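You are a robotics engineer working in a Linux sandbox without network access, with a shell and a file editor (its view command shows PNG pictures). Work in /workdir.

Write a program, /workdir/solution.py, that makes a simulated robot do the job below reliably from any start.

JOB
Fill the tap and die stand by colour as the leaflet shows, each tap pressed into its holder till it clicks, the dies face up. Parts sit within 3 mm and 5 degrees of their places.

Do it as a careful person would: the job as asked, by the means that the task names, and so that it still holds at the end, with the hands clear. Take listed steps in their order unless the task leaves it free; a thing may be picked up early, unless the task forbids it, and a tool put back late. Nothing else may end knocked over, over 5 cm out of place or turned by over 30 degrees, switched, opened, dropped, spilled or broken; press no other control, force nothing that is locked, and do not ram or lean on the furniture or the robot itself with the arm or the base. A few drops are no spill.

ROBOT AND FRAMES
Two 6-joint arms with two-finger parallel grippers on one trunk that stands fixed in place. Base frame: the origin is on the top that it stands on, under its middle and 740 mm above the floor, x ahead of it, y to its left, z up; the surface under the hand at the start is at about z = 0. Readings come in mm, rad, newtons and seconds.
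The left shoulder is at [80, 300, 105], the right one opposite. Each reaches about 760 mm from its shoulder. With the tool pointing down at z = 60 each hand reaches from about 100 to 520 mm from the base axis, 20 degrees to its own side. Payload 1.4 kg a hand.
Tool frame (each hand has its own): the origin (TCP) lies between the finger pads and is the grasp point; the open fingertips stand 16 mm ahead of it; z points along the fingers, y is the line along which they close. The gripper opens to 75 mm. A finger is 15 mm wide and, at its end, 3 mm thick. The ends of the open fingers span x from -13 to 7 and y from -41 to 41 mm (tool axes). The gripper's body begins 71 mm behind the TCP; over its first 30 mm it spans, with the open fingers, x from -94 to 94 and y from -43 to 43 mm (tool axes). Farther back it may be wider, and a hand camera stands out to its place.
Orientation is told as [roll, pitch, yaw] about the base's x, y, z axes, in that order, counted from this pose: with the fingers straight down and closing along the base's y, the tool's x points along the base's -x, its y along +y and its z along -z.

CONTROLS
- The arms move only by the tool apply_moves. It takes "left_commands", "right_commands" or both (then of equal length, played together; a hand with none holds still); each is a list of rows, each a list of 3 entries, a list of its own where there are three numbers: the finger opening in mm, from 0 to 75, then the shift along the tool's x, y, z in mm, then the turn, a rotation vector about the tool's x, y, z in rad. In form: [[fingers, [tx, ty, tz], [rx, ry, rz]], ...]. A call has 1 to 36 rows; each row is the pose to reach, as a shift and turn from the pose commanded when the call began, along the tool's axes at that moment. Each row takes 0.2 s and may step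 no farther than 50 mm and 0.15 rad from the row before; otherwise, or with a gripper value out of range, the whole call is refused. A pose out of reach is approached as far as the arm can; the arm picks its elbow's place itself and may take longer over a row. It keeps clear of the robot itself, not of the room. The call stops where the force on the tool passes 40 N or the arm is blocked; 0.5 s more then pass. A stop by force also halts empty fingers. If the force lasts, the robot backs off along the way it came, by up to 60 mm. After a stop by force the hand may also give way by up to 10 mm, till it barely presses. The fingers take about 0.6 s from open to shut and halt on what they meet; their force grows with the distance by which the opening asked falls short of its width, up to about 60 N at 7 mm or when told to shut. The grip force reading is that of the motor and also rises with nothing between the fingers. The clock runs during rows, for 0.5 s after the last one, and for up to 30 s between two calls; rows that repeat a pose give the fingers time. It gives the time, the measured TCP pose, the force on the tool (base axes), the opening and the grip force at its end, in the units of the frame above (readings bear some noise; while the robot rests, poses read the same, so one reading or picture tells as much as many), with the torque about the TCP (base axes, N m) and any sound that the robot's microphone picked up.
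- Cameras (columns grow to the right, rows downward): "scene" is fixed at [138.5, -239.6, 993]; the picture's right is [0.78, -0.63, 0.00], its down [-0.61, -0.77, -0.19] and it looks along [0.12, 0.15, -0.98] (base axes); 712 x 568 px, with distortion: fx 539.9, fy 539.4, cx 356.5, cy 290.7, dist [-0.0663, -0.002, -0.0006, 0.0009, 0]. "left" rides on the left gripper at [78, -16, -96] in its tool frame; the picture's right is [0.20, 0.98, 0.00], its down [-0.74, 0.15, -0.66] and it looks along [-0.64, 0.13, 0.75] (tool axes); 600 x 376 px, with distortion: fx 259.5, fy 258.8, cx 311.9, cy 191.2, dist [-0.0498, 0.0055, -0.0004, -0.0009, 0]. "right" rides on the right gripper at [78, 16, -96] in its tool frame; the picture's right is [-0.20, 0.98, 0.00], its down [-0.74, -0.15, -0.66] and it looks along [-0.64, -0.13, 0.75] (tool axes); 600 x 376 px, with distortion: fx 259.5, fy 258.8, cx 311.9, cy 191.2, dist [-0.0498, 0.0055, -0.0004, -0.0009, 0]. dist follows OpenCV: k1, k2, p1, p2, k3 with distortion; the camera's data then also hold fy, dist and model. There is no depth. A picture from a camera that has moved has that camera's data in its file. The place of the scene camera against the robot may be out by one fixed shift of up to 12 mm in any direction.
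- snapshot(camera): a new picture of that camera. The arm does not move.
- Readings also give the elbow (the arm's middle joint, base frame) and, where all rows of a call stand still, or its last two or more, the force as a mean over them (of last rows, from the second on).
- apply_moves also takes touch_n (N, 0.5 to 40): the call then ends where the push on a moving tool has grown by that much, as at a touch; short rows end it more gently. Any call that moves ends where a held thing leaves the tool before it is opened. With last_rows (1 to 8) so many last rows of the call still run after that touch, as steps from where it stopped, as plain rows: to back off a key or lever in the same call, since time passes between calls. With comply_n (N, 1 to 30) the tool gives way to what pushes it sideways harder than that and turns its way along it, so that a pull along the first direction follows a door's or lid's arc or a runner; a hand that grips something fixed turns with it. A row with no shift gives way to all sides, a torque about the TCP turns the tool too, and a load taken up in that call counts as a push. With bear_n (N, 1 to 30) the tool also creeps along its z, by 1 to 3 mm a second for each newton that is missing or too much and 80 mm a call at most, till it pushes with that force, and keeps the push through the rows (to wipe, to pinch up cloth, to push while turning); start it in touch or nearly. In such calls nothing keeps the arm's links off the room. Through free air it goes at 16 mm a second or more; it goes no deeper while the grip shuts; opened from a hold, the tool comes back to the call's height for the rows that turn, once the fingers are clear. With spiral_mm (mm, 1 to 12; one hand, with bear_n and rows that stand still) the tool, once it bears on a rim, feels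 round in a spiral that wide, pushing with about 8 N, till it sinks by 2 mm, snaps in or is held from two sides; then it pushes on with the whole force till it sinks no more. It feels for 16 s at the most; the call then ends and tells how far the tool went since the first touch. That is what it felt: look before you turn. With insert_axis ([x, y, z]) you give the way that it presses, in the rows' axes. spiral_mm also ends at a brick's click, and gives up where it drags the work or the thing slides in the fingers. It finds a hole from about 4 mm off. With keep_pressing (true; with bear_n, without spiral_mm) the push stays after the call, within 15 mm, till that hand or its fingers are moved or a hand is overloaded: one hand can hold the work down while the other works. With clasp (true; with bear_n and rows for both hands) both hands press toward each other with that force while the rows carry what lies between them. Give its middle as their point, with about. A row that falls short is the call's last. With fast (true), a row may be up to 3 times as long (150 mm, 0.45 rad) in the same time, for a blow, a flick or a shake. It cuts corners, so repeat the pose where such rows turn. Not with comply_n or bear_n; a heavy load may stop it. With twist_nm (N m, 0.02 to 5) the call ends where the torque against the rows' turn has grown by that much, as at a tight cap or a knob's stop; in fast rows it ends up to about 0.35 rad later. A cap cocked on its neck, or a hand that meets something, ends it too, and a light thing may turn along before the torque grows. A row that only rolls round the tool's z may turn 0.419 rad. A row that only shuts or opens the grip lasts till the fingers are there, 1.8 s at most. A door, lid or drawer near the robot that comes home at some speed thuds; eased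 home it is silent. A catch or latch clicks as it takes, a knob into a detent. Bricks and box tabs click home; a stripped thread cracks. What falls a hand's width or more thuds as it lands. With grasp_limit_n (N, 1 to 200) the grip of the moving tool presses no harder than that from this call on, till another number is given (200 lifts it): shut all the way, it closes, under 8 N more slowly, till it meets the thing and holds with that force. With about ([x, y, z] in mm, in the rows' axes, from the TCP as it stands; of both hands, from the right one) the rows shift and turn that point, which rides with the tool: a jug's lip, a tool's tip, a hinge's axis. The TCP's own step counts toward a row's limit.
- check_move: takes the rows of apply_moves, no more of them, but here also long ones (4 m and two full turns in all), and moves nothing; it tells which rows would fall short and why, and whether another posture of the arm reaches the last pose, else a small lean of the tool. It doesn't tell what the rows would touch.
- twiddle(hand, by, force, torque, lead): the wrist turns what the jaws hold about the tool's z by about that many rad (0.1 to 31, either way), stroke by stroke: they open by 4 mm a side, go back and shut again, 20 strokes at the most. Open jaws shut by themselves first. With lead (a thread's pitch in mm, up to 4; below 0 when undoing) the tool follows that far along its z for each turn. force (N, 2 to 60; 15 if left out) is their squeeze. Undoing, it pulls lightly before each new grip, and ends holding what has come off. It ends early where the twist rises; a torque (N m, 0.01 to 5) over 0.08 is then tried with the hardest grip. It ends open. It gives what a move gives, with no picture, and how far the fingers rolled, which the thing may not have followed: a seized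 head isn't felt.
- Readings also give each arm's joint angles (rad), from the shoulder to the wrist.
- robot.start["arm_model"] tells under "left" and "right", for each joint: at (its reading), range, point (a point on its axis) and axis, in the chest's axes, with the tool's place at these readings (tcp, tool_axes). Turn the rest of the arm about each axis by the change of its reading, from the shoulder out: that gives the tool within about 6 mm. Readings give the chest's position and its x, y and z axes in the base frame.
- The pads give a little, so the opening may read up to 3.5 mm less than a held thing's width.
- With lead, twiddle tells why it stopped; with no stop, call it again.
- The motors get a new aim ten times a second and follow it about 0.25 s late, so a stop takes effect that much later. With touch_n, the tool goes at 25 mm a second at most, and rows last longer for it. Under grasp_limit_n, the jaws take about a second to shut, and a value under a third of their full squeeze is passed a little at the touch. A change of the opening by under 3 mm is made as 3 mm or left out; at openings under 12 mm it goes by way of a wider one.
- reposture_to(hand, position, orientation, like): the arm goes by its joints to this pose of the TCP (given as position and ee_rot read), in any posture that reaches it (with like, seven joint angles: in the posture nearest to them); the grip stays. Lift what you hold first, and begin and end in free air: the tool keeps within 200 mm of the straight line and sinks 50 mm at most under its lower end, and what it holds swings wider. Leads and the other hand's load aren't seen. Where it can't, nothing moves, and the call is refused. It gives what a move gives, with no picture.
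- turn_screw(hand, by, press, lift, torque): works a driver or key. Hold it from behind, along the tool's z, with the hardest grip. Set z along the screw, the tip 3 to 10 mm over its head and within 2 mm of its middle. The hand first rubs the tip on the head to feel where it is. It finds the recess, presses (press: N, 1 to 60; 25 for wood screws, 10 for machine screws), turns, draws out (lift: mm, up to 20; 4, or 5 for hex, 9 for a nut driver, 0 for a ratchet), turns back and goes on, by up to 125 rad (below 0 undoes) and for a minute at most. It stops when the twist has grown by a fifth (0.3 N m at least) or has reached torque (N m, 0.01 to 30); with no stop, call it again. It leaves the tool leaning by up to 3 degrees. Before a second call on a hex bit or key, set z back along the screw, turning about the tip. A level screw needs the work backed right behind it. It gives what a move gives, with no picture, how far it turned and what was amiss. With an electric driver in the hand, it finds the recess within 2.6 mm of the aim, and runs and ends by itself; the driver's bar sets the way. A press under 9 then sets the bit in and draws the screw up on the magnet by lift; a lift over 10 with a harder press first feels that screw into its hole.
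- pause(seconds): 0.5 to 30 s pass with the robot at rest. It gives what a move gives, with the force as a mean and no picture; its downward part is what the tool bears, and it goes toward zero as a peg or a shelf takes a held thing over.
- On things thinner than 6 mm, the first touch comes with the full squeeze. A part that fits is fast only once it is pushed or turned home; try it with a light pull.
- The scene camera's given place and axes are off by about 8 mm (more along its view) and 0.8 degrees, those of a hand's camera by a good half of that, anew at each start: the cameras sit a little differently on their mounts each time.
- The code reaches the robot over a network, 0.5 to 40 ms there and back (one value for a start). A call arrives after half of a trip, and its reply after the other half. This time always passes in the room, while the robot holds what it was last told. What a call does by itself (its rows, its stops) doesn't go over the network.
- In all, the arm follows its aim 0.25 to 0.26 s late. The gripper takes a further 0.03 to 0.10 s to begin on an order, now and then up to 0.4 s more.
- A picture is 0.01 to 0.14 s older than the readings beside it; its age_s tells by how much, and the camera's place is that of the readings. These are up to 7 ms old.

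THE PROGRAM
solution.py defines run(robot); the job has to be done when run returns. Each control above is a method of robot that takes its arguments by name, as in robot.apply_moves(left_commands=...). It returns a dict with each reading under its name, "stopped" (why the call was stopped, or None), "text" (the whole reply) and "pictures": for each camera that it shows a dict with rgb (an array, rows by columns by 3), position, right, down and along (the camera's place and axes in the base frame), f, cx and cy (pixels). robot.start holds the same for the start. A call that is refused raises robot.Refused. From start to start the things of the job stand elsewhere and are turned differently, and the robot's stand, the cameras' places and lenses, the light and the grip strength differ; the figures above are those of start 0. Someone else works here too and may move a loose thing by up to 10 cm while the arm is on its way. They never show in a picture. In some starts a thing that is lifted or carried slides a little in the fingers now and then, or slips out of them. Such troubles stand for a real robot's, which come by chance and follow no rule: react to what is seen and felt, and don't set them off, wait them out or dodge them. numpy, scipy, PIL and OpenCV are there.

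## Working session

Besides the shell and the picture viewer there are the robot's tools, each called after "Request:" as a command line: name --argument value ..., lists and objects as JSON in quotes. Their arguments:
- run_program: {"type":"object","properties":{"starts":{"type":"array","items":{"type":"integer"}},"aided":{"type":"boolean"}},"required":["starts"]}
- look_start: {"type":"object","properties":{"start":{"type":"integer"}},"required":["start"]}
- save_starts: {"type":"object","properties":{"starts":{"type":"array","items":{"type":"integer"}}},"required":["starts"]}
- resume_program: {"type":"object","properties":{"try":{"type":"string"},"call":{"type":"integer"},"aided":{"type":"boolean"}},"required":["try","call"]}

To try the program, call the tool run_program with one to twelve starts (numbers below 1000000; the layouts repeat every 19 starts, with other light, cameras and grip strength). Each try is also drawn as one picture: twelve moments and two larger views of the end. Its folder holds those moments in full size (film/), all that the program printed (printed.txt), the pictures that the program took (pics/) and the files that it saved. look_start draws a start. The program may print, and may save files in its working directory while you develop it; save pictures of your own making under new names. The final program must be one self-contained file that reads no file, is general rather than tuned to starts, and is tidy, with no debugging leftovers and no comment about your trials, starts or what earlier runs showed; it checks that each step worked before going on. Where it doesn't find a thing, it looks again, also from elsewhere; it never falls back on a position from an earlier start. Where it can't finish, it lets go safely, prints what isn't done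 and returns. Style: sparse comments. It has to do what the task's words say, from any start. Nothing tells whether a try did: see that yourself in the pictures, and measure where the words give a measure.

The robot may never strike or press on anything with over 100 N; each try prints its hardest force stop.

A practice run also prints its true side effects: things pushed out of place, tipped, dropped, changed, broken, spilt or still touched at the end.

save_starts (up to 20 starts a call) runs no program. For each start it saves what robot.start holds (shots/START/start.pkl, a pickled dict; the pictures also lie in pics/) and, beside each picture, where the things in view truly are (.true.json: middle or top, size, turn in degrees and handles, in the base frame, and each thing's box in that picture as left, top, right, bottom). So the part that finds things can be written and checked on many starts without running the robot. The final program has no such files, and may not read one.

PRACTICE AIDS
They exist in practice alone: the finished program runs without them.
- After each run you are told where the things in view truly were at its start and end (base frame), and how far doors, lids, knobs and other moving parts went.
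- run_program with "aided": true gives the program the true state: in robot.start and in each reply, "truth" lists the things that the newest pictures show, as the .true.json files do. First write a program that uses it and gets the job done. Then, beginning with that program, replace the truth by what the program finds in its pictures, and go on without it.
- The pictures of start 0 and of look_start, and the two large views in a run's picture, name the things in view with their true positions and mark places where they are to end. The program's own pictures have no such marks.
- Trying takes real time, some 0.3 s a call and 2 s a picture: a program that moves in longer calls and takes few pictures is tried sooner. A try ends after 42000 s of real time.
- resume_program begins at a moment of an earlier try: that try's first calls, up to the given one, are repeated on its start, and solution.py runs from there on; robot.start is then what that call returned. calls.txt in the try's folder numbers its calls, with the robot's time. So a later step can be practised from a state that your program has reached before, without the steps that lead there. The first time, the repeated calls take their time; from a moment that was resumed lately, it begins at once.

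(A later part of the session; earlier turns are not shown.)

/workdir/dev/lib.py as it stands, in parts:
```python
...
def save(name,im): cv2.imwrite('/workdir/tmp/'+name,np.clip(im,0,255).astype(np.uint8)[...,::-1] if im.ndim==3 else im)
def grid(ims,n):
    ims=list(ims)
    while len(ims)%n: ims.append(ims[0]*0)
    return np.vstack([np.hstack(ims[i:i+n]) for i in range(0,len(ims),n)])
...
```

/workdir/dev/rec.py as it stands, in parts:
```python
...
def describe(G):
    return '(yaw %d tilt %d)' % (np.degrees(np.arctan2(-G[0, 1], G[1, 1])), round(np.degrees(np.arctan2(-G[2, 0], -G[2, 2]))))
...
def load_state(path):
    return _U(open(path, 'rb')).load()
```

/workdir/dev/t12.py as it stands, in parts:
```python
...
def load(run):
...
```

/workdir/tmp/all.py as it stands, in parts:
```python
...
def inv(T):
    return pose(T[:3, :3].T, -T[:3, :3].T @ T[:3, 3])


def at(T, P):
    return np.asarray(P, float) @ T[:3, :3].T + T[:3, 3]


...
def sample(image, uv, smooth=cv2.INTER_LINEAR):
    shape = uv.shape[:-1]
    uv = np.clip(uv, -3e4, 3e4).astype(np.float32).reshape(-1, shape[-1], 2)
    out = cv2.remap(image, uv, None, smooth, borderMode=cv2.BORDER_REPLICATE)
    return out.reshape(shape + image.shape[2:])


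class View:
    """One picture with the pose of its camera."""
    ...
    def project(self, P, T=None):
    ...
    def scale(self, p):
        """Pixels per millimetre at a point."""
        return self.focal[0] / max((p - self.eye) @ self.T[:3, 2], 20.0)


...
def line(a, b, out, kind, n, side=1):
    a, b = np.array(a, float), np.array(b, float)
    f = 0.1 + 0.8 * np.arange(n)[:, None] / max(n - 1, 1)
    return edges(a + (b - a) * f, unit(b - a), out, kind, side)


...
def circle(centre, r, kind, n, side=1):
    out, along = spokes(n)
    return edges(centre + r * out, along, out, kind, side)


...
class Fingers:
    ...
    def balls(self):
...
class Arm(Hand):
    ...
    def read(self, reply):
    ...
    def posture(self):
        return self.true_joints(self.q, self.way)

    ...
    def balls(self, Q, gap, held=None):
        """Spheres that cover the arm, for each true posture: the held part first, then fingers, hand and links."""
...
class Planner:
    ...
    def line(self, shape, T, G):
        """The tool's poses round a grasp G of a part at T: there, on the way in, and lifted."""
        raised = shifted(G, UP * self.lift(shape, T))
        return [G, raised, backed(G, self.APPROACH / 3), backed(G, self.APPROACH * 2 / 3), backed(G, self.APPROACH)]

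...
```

```bash
cd /workdir && cat src/e_bench.py; cat dev/rec.py dev/e10.py dev/mk.sh dev/ed.py dev/t59.py dev/t60.py dev/n.sh
```

```text
# ---------------------------------------------------------------- what is where

class Bench:
    """The robot's knowledge of the bench, kept up from its pictures."""
    RACK_HALF, RACK_HEIGHT, PITCH = np.array([125.0, 24.0]), 27.0, 65.0
    # Look-out poses about an arm's base: inward heading, radius, height, turn, tilt, finger opening.
    LOOKOUTS = ((0, 280, 170, 0, 15, 75), (5, 200, 170, -50, 5, 55), (10, 150, 155, 0, -3, 75), (30, 240, 190, 0, 20, 30),
                (55, 190, 170, 50, 4, 75), (55, 270, 195, 0, 20, 10), (45, 320, 185, -50, 20, 45), (15, 300, 180, 50, 15, 75),
                (15, 200, 190, 0, 10, 75))

    def __init__(self, robot):
        self.robot, self.scene, self.ground = robot, Camera(), Ground()
        self.arms = [Arm(robot, side) for side in ("right", "left")]
        self.shapes = [kind(colour) for kind in (Die, Holder, Tap) for colour in range(4)]
        self.things, self.last_seen, self.sightings, self.stand, self.rack = {}, {}, [], None, None

    def picture(self, arm=None):
        name = arm.side if arm else "scene"
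        view = View(self.robot.snapshot(camera=name)["pictures"][name])
        view.source, view.state, view.gap = (arm, (arm.q, arm.way), arm.gap) if arm else (self.scene, view.T, None)
        view.arms = [(other, other.posture, other.gap) for other in self.arms if other is not arm]
        return self.aimed(view)

    def aimed(self, view):
        """Gives a picture its camera's present estimate, and masks the robot in it."""
        view.T = view.source.camera(view.state)
        view.open[:] = 1
        if view.source is not self.scene:
            view.source.mask(view, view.gap)
        for arm, q, gap in view.arms:
            centres, radii = arm.balls(q[None], gap)
            balls = list(zip(centres[0], radii)) + [(p, r) for a, b, r in arm.bones(q[None]) for p in np.linspace(a[0], b[0], 8)]
            for p, r in balls:
                if (p - view.eye) @ view.T[:3, 2] > 0.6 * np.linalg.norm(p - view.eye):
                    cv2.circle(view.open, view.project(p).round().astype(int).tolist(), int(r * view.scale(p)), 0, -1)
        return view

    def others(self, shape):
        return [(s, t.T) for s, t in self.things.items() if s is not shape]

    def forget(self, shape):
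        self.last_seen[shape] = self.things.pop(shape).T[:3, 3]

    def match(self, view, shape, T, reach, spread=(0.005, 0.005, 0.005, 5, 5, 3), others=None):
        """Fits a shape to a picture within reach of the pose T."""
        others = self.others(shape) if others is None else others
        d = T[:3, 3] - view.eye
        if isinstance(shape, Part):
            if d @ view.T[:3, 2] < 0.5 * norm(d):
                return Fit(view, shape, T, spread, reaches=())
            if upright(T) and (isinstance(shape, Tap) or self.on_stand(T[:3, 3])):
                others = others + [(Plinth, flat(*T[:2, 3]))]
        if reach:
            step = np.clip(1.6 / view.scale(T[:3, 3]), reach / 20, reach / 2)
            T = best_shift(view, shape, T, disc(reach, step), others)
        back = np.kron(np.eye(2), T[:3, :3].T)
        return Fit(view, shape, T, back @ np.diag(np.square(spread)) @ back.T, others, (4, 3, 2))

    def leeway(self, shape, T):
        """How far a resting part's pose may differ from T, as turns about and shifts along the base's axes."""
        if lying(T):
            return 0.06, 0.06, 0.12, 4, 4, 2
        if self.on_stand(T[:3, 3]):
            return 0.04, 0.04, 0.005, 4, 4, 2.5
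        return 0.005, 0.005, 0.005, 4, 4, 0.6 if isinstance(shape, Tap) else 2

    @staticmethod
    def sure(fit):
        return fit.support > 0.5 and fit.count > {Stand: 60, Die: 24, Holder: 26, Tap: 15}[type(fit.shape)] * (0.4 if fit.support > 0.85 else 1)

    def sight_stand(self, view, reach, others=()):
        fit = self.match(view, self.stand.shape, self.stand.T, reach, [0.02] * 3 + [6] * 3, self.others(None) + list(others))
        if self.sure(fit):
            self.sightings.append(Sighting(self.stand, fit))
            return fit

    def look(self, arm, held=None):
        """Takes a picture with a hand's camera, and learns from all that it shows."""
        view = self.picture(arm)
        carried = [(held[0], arm.T @ held[1])] if held else []
        self.sightings = [s for s in self.sightings if s.source is not arm or np.abs(s.state[0] - arm.q).max() > 0.07]
        self.sight_stand(view, 6, carried)
        for shape, thing in self.things.items():
            if view.scale(thing.T[:3, 3]) > 0.9 and not self.on_stand(thing.T[:3, 3]) and thing.T[2, 2] > 0.99:
                fit = self.match(view, shape, thing.T, 7, others=self.others(shape) + carried)
                if self.sure(fit):
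                    self.sightings.append(Sighting(thing, fit))
        adjust(self.sightings, 1)
        self.ground.carve(self.aimed(view))
        return view

    def merit(self, views, shape, T, reach):
        """How strongly the pictures speak for a part at T, and where they put it."""
        total, weights, sum_p = 0.0, 1e-6, T[:3, 3] * 1e-6
        for view in views:
            size = view.scale(T[:3, 3])
            if size < 0.42 or not view.sees(view.project(at(T, UP * shape.height / 2))):
                continue
            fit = self.match(view, shape, T, reach)
            weight = fit.shown * min(size, 1.2)
            total += weight * np.clip(fit.support - 0.45, -0.1, 1)
            if self.sure(fit):
                weights, sum_p = weights + weight ** 2, sum_p + weight ** 2 * fit.T[:3, 3]
        return total, shifted(T, (sum_p / weights - T[:3, 3]) * (1, 1, 0))

    def refine(self, views, shape, T):
        """One pose from several pictures, each of which may be a little out."""
        for reach in (8, 3, 0):
            H, g = np.diag(1 / np.square([0.25] * 3 + [10] * 3)), np.zeros(6)
            for view in views:
                fit = self.match(view, shape, T, reach, [0.07] * 3 + [4] * 3)
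                if fit.support > 0.35:
                    info = np.linalg.inv(np.linalg.inv(fit.info + np.eye(6) * 1e-4) + np.diag(np.square([0.015] * 3 + [1.2] * 3)))
                    D = inv(T) @ fit.T
                    H, g = H + info, g + info @ np.r_[rotvec(D[:3, :3]), D[:3, 3]]
            T = nudged(T, np.linalg.solve(H, g))
        return T

    def rested(self, shape, T):
        """The pose near T in which a part rests on a flat top or in a seat; T itself where it leans on something."""
        mark, ends = at(T, UP * shape.mark), [UP * 0, UP * shape.height]
        levels = (Stand.height, shape.place[2]) if self.on_stand(mark) else (0, shape.rest)
        poses = [flat(*mark[:2], z) for z in levels]
        poses += [shape.laid(*mark[:2], levels[0], np.arctan2(T[1, 2], T[0, 2]), sag) for sag in shape.sags]
        misses = [norm(at(P, ends) - at(T, ends)).max() for P in poses]
        alone = self.room(mark[None], shape)[0] > shape.height - shape.mark + 5
        return poses[np.argmin(misses)] if min(misses) < (12 if alone else 4) else shifted(T, UP * max(-shape.lowest(T), 0))

    def hunt(self, views, shape, allowed):
        """Poses in which a fallen part may be: at each unexplained patch of its material, the attitude that shows best."""
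        kind, height, *size = shape.spot
        levels, shifts = np.arange(5, 85, 5), disc(0.3 * shape.slim + 1.6, 0.15 * shape.slim + 0.75)
        known = [at(self.stand.T, rectangle(self.stand.shape.label(shape.colour), 11, 27, 0, 2, 2)[:, :3])]
        known += [at(T, np.vstack([(r + 3) * spokes(12)[0] + UP * z for z in (z0 - 2, z1 + 2)]))
                  for other, T in self.others(shape) if kind in (other.colour, STEEL) for r, z0, z1 in other.solids]
        masked = [view.without(known) for view in views]
        score = np.array([sum(np.maximum(patches(view, kind, z, *size), 0) for view in masked) * (1 - z / 800) for z in levels])
        places, score = FIELD + UP * levels[score.argmax(0)][..., None], score.max(0)
        for p in peaks(score, places, 8, (score > 0.2) & allowed):
            poses = [pose(R, p - R[:, 2] * (height - shape.rest)) for R in attitudes(shape.turn_step)]
            poses = [T for T in poses if shape.lowest(T) > -10]
            near = sorted((view for view in views if view.sees(view.project(p))), key=lambda view: -view.scale(p))[:3]
            if poses and near:
                T = max(poses, key=lambda T: sum(scan(view, shape, T, shifts).max() * shape.likeness(view, T) for view in near))
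                yield self.rested(shape, self.refine(near, shape, T))

    def standing(self, views, shape, allowed):
        """Places, with their merits, where a part may stand on the bench or in the rack."""
        guesses, tried = [], []
        for view in views:
            for p in spots(view, *shape.spot, allowed=allowed):
                fit = self.match(view, shape, flat(p[0], p[1], shape.rest), 12)
                if fit.support > 0.4:
                    guesses.append((fit.count, flat(*fit.T[:2, 3], shape.rest)))
        for count, T in sorted(guesses, key=lambda g: -g[0]):
            if len(tried) < 5 and all(norm(T[:3, 3] - t[:3, 3]) > 12 for _, t in tried):
                tried.append(self.merit(views, shape, T, 8))
        return tried

    def discover(self, views, shape):
        merit, T = max(self.standing(views, shape, self.ground.near_bare(FIELD)), key=lambda t: t[0], default=(0, None))
        if merit > 0.15:
            self.things[shape] = Thing(shape, T)

    def locate(self, views, shape, near=None):
        """The merit and pose of the best sign of a part, however it lies."""
        allowed = self.ground.near_bare(FIELD, 25) & (True if near is None else norm((FIELD - near)[..., :2]) < 70)
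        tried = self.standing(views, shape, allowed)
        for T in self.hunt(views, shape, allowed):
            tried.append((0.85 * self.merit(views, shape, T, 3)[0] * np.mean([shape.likeness(view, T) for view in views]), T))
        say("  locate", [(round(m, 2), at(T, UP * shape.height / 2).round(), round(angle(T[:3, 2], UP))) for m, T in sorted(tried, key=lambda t: -t[0])[:3]])  #D
        return max(tried, key=lambda t: t[0], default=(0, None))

    def find_rack(self, views, taps):
        """Finds the white rack round any tap that was found, then looks for the others in its holes."""
        seeds = [self.things[tap].T[:2, 3] for tap in taps if tap in self.things]
        poses = [flat(*p, 0, yaw) @ flat(x * self.PITCH, 0) for p in seeds for x in (0.5, 1.5) for yaw in np.radians(range(0, 360, 2))]
        if not poses:
            return
        poses += [self.rack] * (self.rack is not None)
        top = np.array([(x, y, self.RACK_HEIGHT) for x in range(-117, 118, 13) for y in (-17, 17)])
        beside = np.vstack([top * (1, 1.9, 1), [(x, y, self.RACK_HEIGHT) for x in (-136, 136) for y in range(-16, 17, 4)]])
        score = np.zeros(len(poses))
        for points, weight in ((top, 1), (beside, -0.7)):
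            P = np.array([at(T, points) for T in poses])
            for view in views:
                uv = view.project(P)
                score += weight * ((view.kind_at(STEEL, uv) - 0.5) * view.sees(uv)).mean(1)
        if self.rack is not None and score[-1] > score.max() - 0.15 * len(views):
            return
        self.rack = poses[score.argmax()]
        holes = [self.rack @ flat(x * self.PITCH, 0, Tap.rest) for x in (-1.5, -0.5, 0.5, 1.5)]
        for tap in taps:
            if tap not in self.things or min(norm((self.things[tap].T - T)[:2, 3]) for T in holes) > 10:
                self.things.pop(tap, None)
                merit, T = max((self.merit(views, tap, flat(*T[:3, 3]), 8) for T in holes), key=lambda m: m[0])
                if merit > 0.15:
                    self.things[tap] = Thing(tap, T)

    def calibrate(self, views, reach):
        self.sightings = []
        for view in views:
            self.aimed(view)
            if not self.sight_stand(view, min(reach, 25)) and view.first:
                self.sightings.append(Sighting(self.stand, view.first))
            wide = view.source is not self.scene and view.source is not self.arms[0]
            for thing in self.things.values():
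                if view.scale(thing.T[:3, 3]) > 0.42:
                    fit = self.match(view, thing.shape, thing.T, reach if wide else min(reach, 10))
                    if self.sure(fit):
                        self.sightings.append(Sighting(thing, fit))
        adjust(self.sightings)
        for view in views:
            self.aimed(view)

    def chart(self, views):
        self.ground = Ground()
        for view in views:
            self.ground.carve(view)

    def explain(self):
        """Takes what is known by its shape out of the height map."""
        if self.rack is not None:
            self.ground.explain(self.rack, self.RACK_HALF, 16)
        self.ground.explain(self.stand.T, Stand.half, 12)
        self.ground.explain(self.stand.T, Stand.half + (-45, 30), 10, 10)
        for arm in self.arms:
            self.ground.explain(flat(*arm.chain.base), (40, 100), 10, 10)
            self.ground.explain(flat(*arm.chain.base), 0, 125, 10)
            for lookout in self.LOOKOUTS:
                self.ground.explain(flat(*arm.lookout(*lookout[:5])[:2, 3]), 0, 110, lookout[2] - 30)
        for shape, thing in self.things.items():
            for z in np.linspace(0, shape.height, 5):
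                self.ground.explain(flat(*at(thing.T, UP * z)[:2]), 0, shape.radius + 12)

    def home(self, shape):
        """Where a part belongs."""
        return flat(*at(self.stand.T, shape.place))

    def on_stand(self, p):
        return (np.abs(at(inv(self.stand.T), p)[:2]) < Stand.half).all()

    def room(self, P, shape):
        """How far some points are from stand, rack and the other parts."""
        room = box_distance(P, self.stand.T, Stand.half, Stand.height)
        if self.rack is not None:
            room = np.minimum(room, box_distance(P, self.rack, self.RACK_HALF, self.RACK_HEIGHT))
        for other, T in self.others(shape):
            room = np.minimum(room, part_distance(P, other, T))
        return room

    def survey(self):
        """Looks round from above both bases, learns the cameras' errors, and finds stand and parts."""
        views, self.rack = [], None
        for arm in self.arms[::-1]:
            for i, lookout in enumerate(self.LOOKOUTS):
                arm.opening = lookout[5]
                arm.run([arm.chain.ik(arm.lookout(*lookout[:5]))])
                views += [self.picture(source) for source in [arm] + [None] * (i in (2, 5, 8))]
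        for arm in self.arms:
            arm.fit_mount([(view, view.gap) for view in views if view.source is arm])
        stand = Stand()
        for view in views:
            fit = find_stand(self.aimed(view), stand)
            view.first = fit if fit and self.sure(fit) else None
        fits = [view.first for view in views if view.first]
        if not fits:
            return False
        middle = min(fits, key=lambda f: sum(np.linalg.norm(f.T[:3, 3] - g.T[:3, 3]) for g in fits)).T
        self.stand = Thing(stand, flat(*middle[:2, 3], 0, np.arctan2(middle[1, 0], middle[0, 0])))
        adjust([Sighting(self.stand, fit) for fit in fits if np.linalg.norm(fit.T[:3, 3] - middle[:3, 3]) < 90])
        self.calibrate(views, 12)
        trusted = [view for view in views if view.source is not self.arms[1]]
        self.chart(trusted)
        for shape in self.shapes:
            self.discover(trusted[::2], shape)
        self.calibrate(views, 35)
        self.calibrate(views, 10)
        self.chart(views)
        for shape in self.shapes:
            self.things.pop(shape, None)
            self.discover(views, shape)
        self.find_rack(views, self.shapes[8:])
        self.calibrate(views, 6)
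        self.chart(views)
        self.explain()
        self.views = views  #D
        return True


import pickle, time, traceback
np.set_printoptions(precision=1, suppress=True, linewidth=200)
class Recorder:
    def __init__(s, robot):
        s.robot, s.start, s.Refused, s.log = robot, robot.start, robot.Refused, [('start', {}, robot.start)]
    def __getattr__(s, name):
        def call(**kw):
            r = getattr(s.robot, name)(**kw); s.log.append((name, kw, r)); return r
        return call
    def dump(s):
        pickle.dump(s.log, open('log.pkl', 'wb'))
REC = None; SHOWN = []; NOTES = []; T0 = time.time()
def say(*a):
    NOTES.append('%4d ' % (len(REC.log) - 1 if REC else 0) + ' '.join(str(round(x, 2) if isinstance(x, float) else x) for x in a))
def describe(G):
    return '(yaw %d tilt %d)' % (np.degrees(np.arctan2(-G[0, 1], G[1, 1])), round(np.degrees(np.arctan2(-G[2, 0], -G[2, 2]))))
def truth(shape):
    c, k = shape.name.split(); name = c + {'die': ' banded die', 'holder': ' tap holder', 'tap': ' ringed tap'}[k]
    for t in REC.log[-1][2].get('truth') or []:
        if t['name'] == name: say('  TRUE', name, t['centre'], 'tilt', t['tilt'], t['foot_top_z'])
def remark(r):
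    ex = [l for l in r.get('text', '').split('\n') if not l.startswith(('left_', 'right_', 'chest', 'clock', 'head')) and 'joints allow' not in l and l.strip()]
    if REC and len(REC.log) > 1 and (ex or r.get('stopped')): say('REMARK', r.get('stopped'), ex)
def compare(shape, T, rim):
    tr = {t['name']: t for t in REC.log[-1][2].get('truth') or []}
    c, k = shape.name.split()
    if k == 'tap' and c + ' ringed tap' in tr and c + ' tap holder' in tr:
        say('  ERR', np.array(tr[c + ' ringed tap']['centre']) - tr[c + ' tap holder']['centre'] - UP * 23 - (at(T, UP * shape.height / 2) - rim))
    name = c + {'die': ' banded die', 'holder': ' tap holder'}.get(k, '')
    if name in tr: say('  ERR', np.array(tr[name]['centre']) - at(T, UP * shape.height / 2), 'rim', rim)
def show(view, items, tag):
    SHOWN.append((len(REC.log) - 1, tag, view.T.copy(), [(s.name, T.copy()) for s, T in items]))
def finish():
    REC.dump(); pickle.dump(SHOWN, open('shown.pkl', 'wb')); open('notes.txt', 'w').write('\n'.join(NOTES) + '\n')
    print('real time %.0f' % (time.time() - T0))
class _P(pickle.Pickler):
    def persistent_id(s, o):
        if isinstance(o, type) and globals().get(o.__name__) is o and o.__module__ == Job.__module__: return o.__name__
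        if type(o).__name__ == 'Recorder': return 'REC'
class _U(pickle.Unpickler):
    def persistent_load(s, n): return globals()[n]
def save_state(job, folder='.'):
    job.bench.views = None; field, job.bench.ground.field = job.bench.ground.field, None
    _P(open('%s/state_%d.pkl' % (folder, len(REC.log) - 1), 'wb')).dump(job)
    job.bench.ground.field = field
def load_state(path):
    return _U(open(path, 'rb')).load()


_run = run
def run(robot):
    global REC
    REC = Recorder(robot)
    try: _run(REC)
    except Exception: say(traceback.format_exc()); print(traceback.format_exc()[-400:])
    finish()
#!/bin/sh
cd /workdir; cat src/[a-z]_*.py "$@" > solution.py; python3 -c "import ast;ast.parse(open('solution.py').read())"; wc -l solution.py
def sub(f,a,b,n=1):
    s=open(f).read(); assert s.count(a)>=1,(f,a)
    if n==1: assert s.count(a)==1,(f,a,s.count(a))
    open(f,'w').write(s.replace(a,b))
def cut(f,a,b,new):
    s=open(f).read(); i=s.index(a); j=s.index(b,i) if b else len(s)
    open(f,'w').write(s[:i]+new+s[j:])
A,B,C,D,E,F,G=['/workdir/src/'+n+'.py' for n in 'a_geom b_vision c_arm d_space e_bench f_plan g_job'.split()]
exec(open('/workdir/dev/lib.py').read())
run=sys.argv[1]; a,b=int(sys.argv[2]),int(sys.argv[3]); side=sys.argv[4]
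log=pickle.load(open(f'/workdir/runs/{run}/log.pkl','rb'))
print(np.array(log[0][2]['arm_model'][side]['range']).T)
for i in range(a,b+1):
    n,k,r=log[i]
    tr=[(t['name'][:9],t['centre'],t['tilt']) for t in r.get('truth') or [] if t['name'] in ('draining block','blue banded die','red ringed tap')]
    if n=='apply_moves':
        rows=list(k.values())[0]
        ex=[l for l in r['text'].split('\n') if not l.startswith(('left_', 'right_', 'chest', 'clock', 'head')) and l.strip()]
        print(i,list(k)[0][0],len(rows),'%.1f'%r['clock'],np.array(r[side+'_position']),np.array(r[side+'_joint angles']),np.array(r[side+'_force']),[e[:230] for e in ex])
    else: print(i,n,tr)
exec(open('/workdir/dev/lib.py').read())
run='/workdir/runs/023_start300/'
log=pickle.load(open(run+'log.pkl','rb')); tr={t['name']:t['centre'] for t in log[0][2]['truth']}
for st,calls in ((66,(69,73,79)),(148,(150,152))):
    job=load_state(run+f'state_{st}.pkl'); b=job.bench; p=job.planner; arm=b.arms[1]
    if st==66:
        for s,t in b.things.items(): print(s.name,(t.T[:2,3]-tr[tname(s)][:2]).round(),end='; ')
        print(); print('rack',b.rack[:3,3]); print([a.x.round(3) for a in b.arms])
    for n in calls:
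        for a in b.arms: a.read(log[n][2])
        C,r=arm.balls(arm.posture[None],arm.gap); print(n,arm.T[:3,3],describe(arm.T),log[n][2]['left_position'],log[n][2]['left_force'])
        for s in b.shapes[8:]:
            d=part_distance(C[0],s,b.things[s].T)-r; i=d.argmin()
            if d[i]<40: print('   ',s.name,d[i].round(1),at(inv(arm.T),C[0,i]),r[i],'tap top in tool',at(inv(arm.T),at(b.things[s].T,UP*s.height)))
        d=b.ground.distance(C[0])-r; i=d.argmin(); print('    ground',d[i].round(1),at(inv(arm.T),C[0,i]),C[0,i])
#!/bin/sh
awk -v a=$2 -v b=$3 '$1>=a && $1<=b' /workdir/runs/$1/notes.txt | grep -v -e pulse -e ' stand ' -e 'witness holder' -e ' holder [01]' | sed 's/  */ /g; s/np.float64//g; s/array//g' | cut -c1-${4:-130}
```

```bash
cd /workdir && export OMP_NUM_THREADS=1 OPENBLAS_NUM_THREADS=1; cat dev/lib.py; python3 dev/t59.py 023_start300 146 156 left; ls runs/023_start300/film | head -20; sh dev/n.sh 023_start300 60 160 170
```

```text
import glob,pickle,json,os,sys,time
_src=''.join(open(f).read() for f in sorted(glob.glob('/workdir/src/[a-z]_*.py')))
open('/workdir/tmp/all.py','w').write(_src)
exec(compile(_src,'/workdir/tmp/all.py','exec'))
exec(open('/workdir/dev/rec.py').read())
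np.set_printoptions(precision=2,suppress=True,linewidth=170)
def save(name,im): cv2.imwrite('/workdir/tmp/'+name,np.clip(im,0,255).astype(np.uint8)[...,::-1] if im.ndim==3 else im)
def grid(ims,n):
    ims=list(ims)
    while len(ims)%n: ims.append(ims[0]*0)
    return np.vstack([np.hstack(ims[i:i+n]) for i in range(0,len(ims),n)])
def overlay(view,items,centre=None,w=130,h=110,s=4,others=()):
    if centre is None: x=y=0; w,h=view.size
    else:
        c=view.project(centre); x=int(np.clip(c[0]-w//2,0,view.size[0]-w)); y=int(np.clip(c[1]-h//2,0,view.size[1]-h))
    im=cv2.resize(view.rgb[y:y+h,x:x+w]*(0.6+0.4*view.open[y:y+h,x:x+w,None]).astype(np.float32),None,fx=s,fy=s,interpolation=cv2.INTER_CUBIC).clip(0,255).astype(np.uint8)
    for shape,T in items:
        rows=exposed(view,shape,T,others)[0]
        if not len(rows): continue
        for p in view.project(at(T,rows[:,:3])):
            cv2.circle(im,tuple((((p-[x,y]+.5)*s-.5)*16).astype(int).tolist()),20 if s>1 else 12,(255,0,255),-1,cv2.LINE_AA,4)
    return im[::-1,::-1] if view.size[1]<400 else im
class Replay:
    class Refused(Exception): pass
    def __init__(s,run):
        s.log=pickle.load(open(glob.glob(f'/workdir/runs/{run}/log.pkl')[0],'rb')); s.start=s.log[0][2]; s.i=0
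    def __getattr__(s,name):
        def call(**kw):
            s.i+=1; assert s.log[s.i][0]==name,(s.i,name,s.log[s.i][0]); return s.log[s.i][2]
        return call
TRUTH=pickle.load(open('/workdir/tmp/truth.pkl','rb'))
def tname(shape):
    c,k=shape.name.split(); return c+{'die':' banded die','holder':' tap holder','tap':' ringed tap'}[k]
def topmap(b):
    im=np.repeat(np.clip(255-b.ground.top*1.5,0,255)[...,None],3,2).astype(np.uint8).copy()
    im=cv2.resize(im,None,fx=2,fy=2,interpolation=cv2.INTER_NEAREST)
    for s,t in b.things.items():
        p=((t.T[:2,3]-b.ground.grid[0,0])/2.5).astype(int); cv2.circle(im,(int(p[1]),int(p[0])),int(s.radius/2.5),[(220,200,0),(255,0,0),(0,170,0),(0,0,255)][s.colour],1)
    return im[::-1,::-1]
[[-2.58 -1.54  0.    0.03 -1.54  0.03 -2.06]
 [ 3.02  2.06  0.    3.05  1.54  3.11  2.06]]
146 r 2 243.0 [249.5 318.7 185.2] [-0.1  -0.26  0.    1.79  1.45  1.58  0.05] [ 1.5 -0.4  1.2] ["right joints allow a turn about the tool's z of: [2.793, -1.571]"]
147 r 5 244.5 [249.4 318.7 185.2] [-0.1  -0.26  0.    1.79  1.45  1.58  0.05] [ 1.6 -0.3  0.5] ["right joints allow a turn about the tool's z of: [2.793, -1.571]"]
148 snapshot [('blue band', [44.0, 110.0, 11.0], 0), ('red ringe', [193.0, 72.0, 54.0], 0)]
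149 r 15 260.9 [248.6 318.8 184.6] [-0.1  -0.26  0.    1.79  1.45  1.58  0.05] [0.5 0.2 0.6] ["right joints allow a turn about the tool's z of: [2.094, -2.269]"]
150 l 18 265.4 [70.8 96.6 80.1] [ 1.08 -0.11  0.    2.2   1.17  1.27  1.03] [ 0.7  4.5 12.2] ["left joints allow a turn about the tool's z of: [3.316, -0.873]"]
151 snapshot [('blue band', [44.0, 110.0, 11.0], 0), ('red ringe', [180.0, 53.0, 54.0], 7), ('draining ', [280.0, 56.0, 14.0], 0)]
152 l 6 267.6 [73.1 43.  52. ] [ 1.15 -0.07  0.    2.29  0.8   1.22  1.05] [ 2.1 -6.5 15.5] ["left joints allow a turn about the tool's z of: [1.222, -0.873]"]
153 snapshot [('blue band', [44.0, 110.0, 11.0], 0), ('red ringe', [180.0, 24.0, 57.0], 36), ('draining ', [280.0, 46.0, 24.0], 30)]
154 l 9 269.9 [ 53.7 104.3  29. ] [ 1.16 -0.06  0.    2.37  0.95  1.28  1.07] [ 1.7 -6.1 16. ] ["left hand out of reach, approached as far as the arm can: row 7 (row 7: the arm would meet the robot's body; short by 14.0 mm and 0.052 rad)", "left joints allow a turn about the tool's z of: [1.222, 0.0]"]
155 l 2 270.9 [ 53.8 104.5  28.8] [ 1.16 -0.06  0.    2.37  0.95  1.28  1.07] [ 2.3 -6.2 16.3] ["left joints allow a turn about the tool's z of: [1.222, 0.0]"]
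156 l 2 271.8 [ 53.8 104.6  28.8] [ 1.16 -0.06  0.    2.37  0.95  1.29  1.07] [ 2.4 -6.  15.8] ["left joints allow a turn about the tool's z of: [1.222, 0.0]"]
00_0s.png
01_14s.png
02_29s.png
03_43s.png
04_58s.png
05_101s.png
06_134s.png
07_173s.png
08_208s.png
09_261s.png
10_338s.png
11_406s.png
 61 in hand 0.98 45 [ 0. 0. -0.] [-3.1 -1.6 0.6]
 61 ERR [15. 5.8 -0.4] rim [281.3 -55.3 26.6]
 61 miss [0.6 0.1 0. ] 2.18 tilt 0.5
 62 lower -5 [-0.4 0.4 -1.8] 3.14
 65 TRUE yellow banded die [298.0, -50.0, 27.0] tilt 0 [22.0, 33.0]
 66 seated? yellow die 0.93 52 0.88 0.7 0.5
 66 red die left (yaw -32 tilt 10) 10.8 [ 280.9 -119.1 22. ]
 68 spot 0.97 60 [ 0.5 -0.1 -0.3]
 70 spot 0.97 61 [ 0.4 -0.3 0.6]
 70 at grasp [ 3. -2.8 -12.3]
 74 spot 0.94 60 [1. 0.1 0.1]
 74 at grasp [-4.1 6. -6.5]
 77 spot 0.97 61 [1.1 0.3 0. ]
 77 at grasp [-3.6 5.7 -7.2]
 80 spot 0.97 60 [0.9 0.2 0.1]
 80 at grasp [-2.9 5.2 -8.2]
 83 SNAG the fingers do not get round the part
 83 TRUE red banded die [280.0, 145.0, 7.0] tilt 0 [0.0, 14.0]
 83 red die right (yaw 104 tilt 20) 11.5 [ 280.9 -119. 22. ]
 86 spot 1.0 66 [-5.1 2.8 0.6]
 88 spot 1.0 66 [ 0. 0.2 -0.3]
 88 at grasp [ -1.2 5.7 -16. ]
 92 spot 0.87 59 [-0. 0.2 -0.6]
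 92 at grasp [ 1.8 -0.4 -0.3]
 93 gap 37.0 54.4
 94 in hand 0.96 47 [ 0.3 -0.3 -0.6] [ 0.5 -1.4 -0.3]
 97 in hand 1.0 48 [ 0.1 0. -0.1] [ 2.4 -0.4 -0.8]
 97 ERR [15. 5.2 -0.4] rim [ 281.2 -120.7 26.6]
 97 miss [3.2 0.3 0. ] -6.29 tilt 0.7
 101 in hand 0.98 47 [ 0. 0. -0.] [ 1.5 -0. -0.5]
 101 ERR [15.8 4. 0.3] rim [ 280.2 -119.7 26.3]
 101 miss [-1.2 0.9 0. ] 1.08 tilt 0.5
 103 in hand 0.99 47 [-0. 0. 0.] [ 1.6 -1. -0.6]
 103 ERR [16.6 3.8 0.2] rim [ 279.8 -119.2 26.3]
 103 miss [-0.8 0.3 0. ] 0.99 tilt 0.6
 104 lower -5 [ 0.2 -0.1 -3.3] 4.43
 105 lower -9 [ 0.1 0.3 -3.6] 4.43
 108 TRUE red banded die [297.0, -115.0, 29.0] tilt 0 [22.0, 36.0]
 109 seated? red die 0.98 56 0.86 0.5 0.8
 109 green die left (yaw -13 tilt 0) 9.9 [ 150. -105. 0.]
 112 spot 0.96 46 [ 0.3 -1. -0.1]
 114 spot 0.92 52 [ 0.2 -1. 0.4]
 114 at grasp [ 0. -0.2 -13.1]
 116 spot 0.81 48 [ 0.5 -0.8 -0.2]
 116 at grasp [ 0.1 0.3 -0.9]
 117 gap 43.9 55.2
 118 in hand 0.87 37 [-0.1 0.3 0.1] [ 0.3 -4. 0. ]
 121 in hand 0.91 38 [-0. -0.1 -0. ] [ 3.4 -2.2 0. ]
 127 TRUE green banded die [165.0, -102.0, 9.0] tilt 0 [0.0, 18.0]
 127 green die right (yaw 65 tilt 0) 2.5 [ 278.3 -186.5 22. ]
 130 spot 1.0 53 [ 0. 0.2 -1.1]
 132 spot 0.8 47 [ 0.5 -0.1 -0.6]
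 132 at grasp [ 0.7 1.2 -13.6]
 134 spot 0.78 47 [ 0.6 -0.2 -0.7]
 134 at grasp [-0.1 -0.6 -0.5]
 135 gap 43.9 54.8
 136 in hand 0.74 32 [ 0.1 -0.1 0.2] [ 0.3 -5.8 -0. ]
 139 in hand 0.91 39 [-0.1 0.1 0.1] [-2.5 -2.6 -0. ]
 139 ERR [18.7 4. 0.2] rim [ 277.6 -185.8 25.6]
 139 miss [2.7 2.5 0. ] -10.7 tilt 0.3
 142 in hand 0.88 38 [-0.1 0. 0.2] [-0.4 -1.5 -0. ]
 142 ERR [19.3 3.6 -0. ] rim [ 277.7 -186.1 26.3]
 142 miss [0.2 0.2 0. ] -0.23 tilt 0.4
 143 lower -5 [-1.1 -0.5 -4.7] 6.45
 144 lower -9 [-1.2 -0.4 -5.1] 6.45
 147 TRUE green banded die [297.0, -182.0, 31.0] tilt 0 [22.0, 40.0]
 148 seated? green die 1.0 48 1.0 0.6 0.3
 148 blue die left (yaw -5 tilt -20) 15.2 [135. -90. 0.]
 151 spot 0.89 43 [ 1. -0.4 -3.1]
 153 spot 0.96 45 [-1.1 7.9 -5.8]
 153 at grasp [-27.2 76.8 -30.7]
 154 REMARK None ["left hand out of reach, approached as far as the arm can: row 7 (row 7: the arm would meet the robot's body; short by 14.0 mm and 0.052 rad)"]
 157 SNAG the arm was stopped
 157 TRUE blue banded die [24.0, 127.0, 11.0] tilt 0 [0.0, 22.0]
 157 blue die left (yaw 25 tilt -30) 15.9 [ 90. -120. 0.]
 159 spot 1.0 48 [-16.7 6. -2.8]
 159 SNAG the part is not where it was
 159 TRUE blue banded die [24.0, 127.0, 11.0] tilt 0 [0.0, 22.0]
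 159 blue die left (yaw 159 tilt -20) 11.0 [135. -90. 0.]
 159 SNAG no clear way
 159 TRUE blue banded die [24.0, 127.0, 11.0] tilt 0 [0.0, 22.0]
 159 blue die left (yaw -68 tilt 36) 13.2 [135. -90. 0.]
 159 SNAG no clear way
 159 TRUE blue banded die [24.0, 127.0, 11.0] tilt 0 [0.0, 22.0]
 159 blue die left (yaw 131 tilt -10) 14.8 [135. -90. 0.]
 159 SNAG no clear way
 159 TRUE blue banded die [24.0, 127.0, 11.0] tilt 0 [0.0, 22.0]
 159 blue die left (yaw 11 tilt -20) 15.2 [135. -90. 0.]
```

```bash
cd /workdir && export OMP_NUM_THREADS=1 OPENBLAS_NUM_THREADS=1; ls runs | tail -30; ls runs/023_start302 | head -40; cat dev/t21.py; grep -n "witness tap" runs/023_start302/notes.txt | head
```

```text
016_start214
016_start215
016_start216
016_start217
016_start218
016_start223
016_start224
016_start226
017_start230
017_start234
017_start239
017_start245
018_start253
018_start257
018_start258
018_start264
019_start258
020_start258
021_start286
021_start288
021_start289
021_start290
022_start292
022_start293
022_start294
022_start299
023_start300
023_start301
023_start302
023_start303
calls.txt
film
film.png
log.pkl
notes.txt
pics
printed.txt
shown.pkl
solution.py
state_112.pkl
state_153.pkl
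state_198.pkl
state_224.pkl
state_251.pkl
state_279.pkl
state_386.pkl
state_42.pkl
state_423.pkl
state_464.pkl
state_504.pkl
state_64.pkl
exec(open('/workdir/dev/lib.py').read())
run=sys.argv[1]; calls=[int(a) for a in sys.argv[2:]]
log=pickle.load(open(f'/workdir/runs/{run}/log.pkl','rb')); shown=pickle.load(open(f'/workdir/runs/{run}/shown.pkl','rb'))
S={s.name:s for s in [k(c) for k in (Die,Holder,Tap) for c in range(4)]+[Stand()]}
ims=[];raw=[]
for n,tag,T,items in shown:
    if n in calls:
        pic=list(log[n][2]['pictures'].values())[0]
        v=View(pic); v.T=T
        its=[(S[a],b) for a,b in items]
        ims.append(overlay(v,its,its[0][1][:3,3]+UP*12,w=90,h=110,s=5))
        v.rgb=np.asarray(pic['rgb'],np.float32)
        raw.append(overlay(v,[],its[0][1][:3,3]+UP*12,w=90,h=110,s=5))
save('a.png',grid(ims+raw,len(ims)))
365: 399   witness tap 0.89 37 [ 1.6  0.8 -1.5]
375: 405   witness tap 0.93 39 [ 2.2  1.1 -2.2]
383: 408   witness tap 0.95 40 [ 2.3  1.1 -2. ]
410: 436   witness tap 0.94 40 [ 1.9  0.6 -1.8]
421: 443   witness tap 0.94 38 [ 1.3  0.3 -2.2]
429: 446   witness tap 0.94 38 [ 1.4  0.4 -2.2]
459: 477   witness tap 0.86 36 [-0.1 -0.   0.2]
470: 484   witness tap 0.87 36 [0.1 0.  0. ]
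479: 488   witness tap 0.88 37 [-0.9 -0.1  0.3]
507: 517   witness tap 0.89 37 [ 1.2 -0.1 -0.9]
```

View /workdir/runs/023_start300/film/09_261s.png

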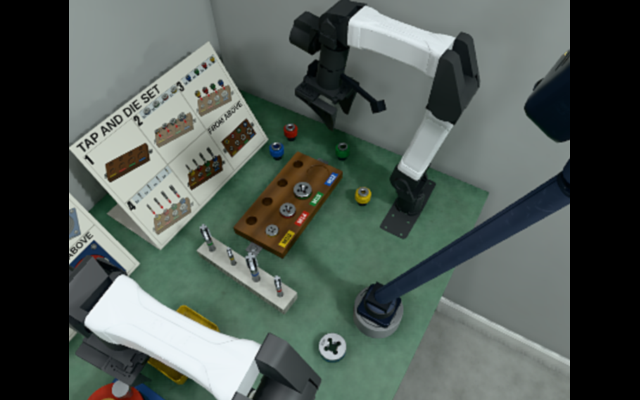

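```bash
cd /workdir && export OMP_NUM_THREADS=1 OPENBLAS_NUM_THREADS=1; cat > dev/t61.py <<'E'
exec(open('/workdir/dev/lib.py').read())
# overlay the carrying hand's balls on the witness pictures
out=[]
for spec in sys.argv[1:]:
    run,n=spec.split(':'); n=int(n); run='/workdir/runs/'+run+'/'
    log=pickle.load(open(run+'log.pkl','rb')); shown=pickle.load(open(run+'shown.pkl','rb'))
    st=max(int(f.split('_')[-1][:-4]) for f in glob.glob(run+'state_*.pkl') if int(f.split('_')[-1][:-4])<=n)
    job=load_state(run+f'state_{st}.pkl'); b=job.bench
    k=n
    while log[k][0]!='apply_moves': k-=1
    for a in b.arms: a.read(log[k][2])
    name=list(log[n][2]['pictures'])[0]; v=View(log[n][2]['pictures'][name]); v.rgb=np.asarray(log[n][2]['pictures'][name]['rgb'],np.float32)
    T=[s[2] for s in shown if s[0]==n]
    v.T=T[0]
    arm=[a for a in b.arms if a.side!=name][0]
    C,r=arm.balls(arm.posture[None],arm.gap)
    s=3; im=cv2.resize((255*(v.rgb/255)**0.55),None,fx=s,fy=s,interpolation=cv2.INTER_CUBIC).clip(0,255).astype(np.uint8); raw=im.copy()
    for p,rr in zip(C[0],r):
        if (p-v.eye)@v.T[:3,2]>30: cv2.circle(im,((v.project(p)+.5)*s).round().astype(int).tolist(),int(rr*v.scale(p)*s),(255,0,255),1,cv2.LINE_AA)
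    c=((v.project(at(arm.T,(0,0,-70)))+.5)*s).astype(int); x=int(np.clip(c[0]-400,0,im.shape[1]-800)); y=int(np.clip(c[1]-300,0,im.shape[0]-600))
    out+=[i[y:y+600,x:x+800][::-1,::-1] for i in (raw,im)]
    print(n,name,describe(arm.T),at(inv(arm.T),v.eye))
save('a.png',grid(out,2))
E
for r in 023_start302 023_start301 023_start303 022_start299; do echo $r $(grep "witness tap" runs/$r/notes.txt | awk '{print $1}'); done
python3 dev/t61.py 023_start302:399 023_start302:517
```

```text
023_start302 399 405 408 436 443 446 477 484 488 517 520 523 526
023_start301 304 308 312 339 347 355 387 392 396 427 434
023_start303 315 322 325 353 359 363 391 398 405 434 440 443
022_start299 311 314 341 349 380 385 392 420 423 430
399 left (yaw 30 tilt 22) [ 12.66 251.06 -81.98]
517 left (yaw 0 tilt 20) [ 113.45  279.42 -127.4 ]
```

View /workdir/tmp/a.png

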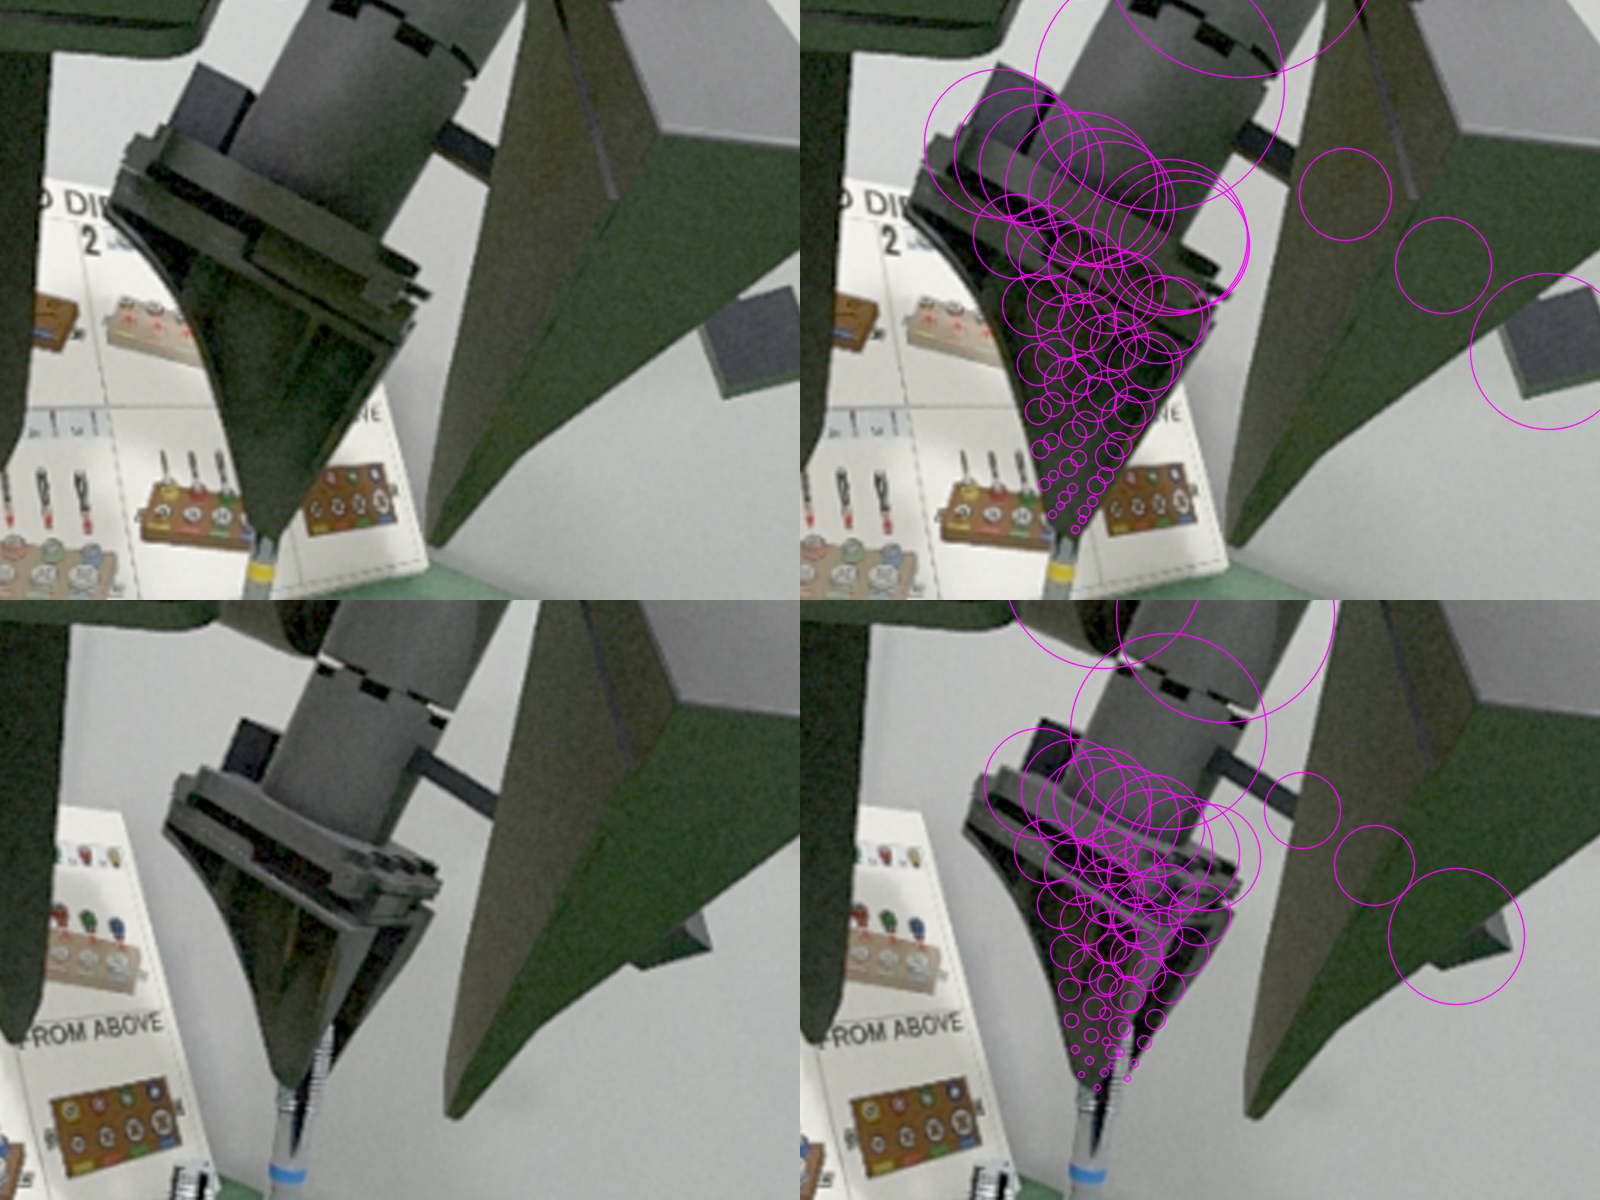

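```bash
cd /workdir && export OMP_NUM_THREADS=1 OPENBLAS_NUM_THREADS=1; cat > dev/t62.py <<'E'
exec(open('/workdir/dev/lib.py').read())
out=[]
for spec in sys.argv[1:]:
    run,n,yy=spec.split(':'); n=int(n); yy=float(yy); run='/workdir/runs/'+run+'/'
    log=pickle.load(open(run+'log.pkl','rb')); shown=pickle.load(open(run+'shown.pkl','rb'))
    st=max(int(f.split('_')[-1][:-4]) for f in glob.glob(run+'state_*.pkl') if int(f.split('_')[-1][:-4])<=n)
    job=load_state(run+f'state_{st}.pkl'); b=job.bench
    k=n
    while log[k][0]!='apply_moves': k-=1
    for a in b.arms: a.read(log[k][2])
    name=list(log[n][2]['pictures'])[0]; v=View(log[n][2]['pictures'][name]); v.rgb=np.asarray(log[n][2]['pictures'][name]['rgb'],np.float32)
    v.T=[s[2] for s in shown if s[0]==n][0]
    arm=[a for a in b.arms if a.side!=name][0]
    X,Z=np.meshgrid(np.arange(-130,30,0.25),np.arange(-160,30,0.25))
    im=sample((255*(v.rgb/255)**0.5).astype(np.float32),v.project(at(arm.T,np.stack([X,X*0+yy,Z],-1))),cv2.INTER_CUBIC).clip(0,255).astype(np.uint8)
    for x in range(-120,30,20): cv2.line(im,((x+130)*4,0),((x+130)*4,760),(255,0,255),1); cv2.putText(im,str(x),((x+130)*4+2,12),0,0.45,(255,255,0))
    for z in range(-140,30,20): cv2.line(im,(0,(z+160)*4),(640,(z+160)*4),(255,0,255),1); cv2.putText(im,str(z),(2,(z+160)*4-2),0,0.45,(255,255,0))
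    out.append(im); print(n,name,describe(arm.T),at(inv(arm.T),v.eye),arm.gap)
save('a.png',grid(out,len(out)))
E
python3 dev/t62.py 023_start302:399:25 023_start301:304:-25 | cut -c1-100
```

```text
399 left (yaw 30 tilt 22) [ 12.66 251.06 -81.98] 8.6
304 left (yaw 30 tilt 24) [ -7.17 249.27 -84.6 ] 8.7
```

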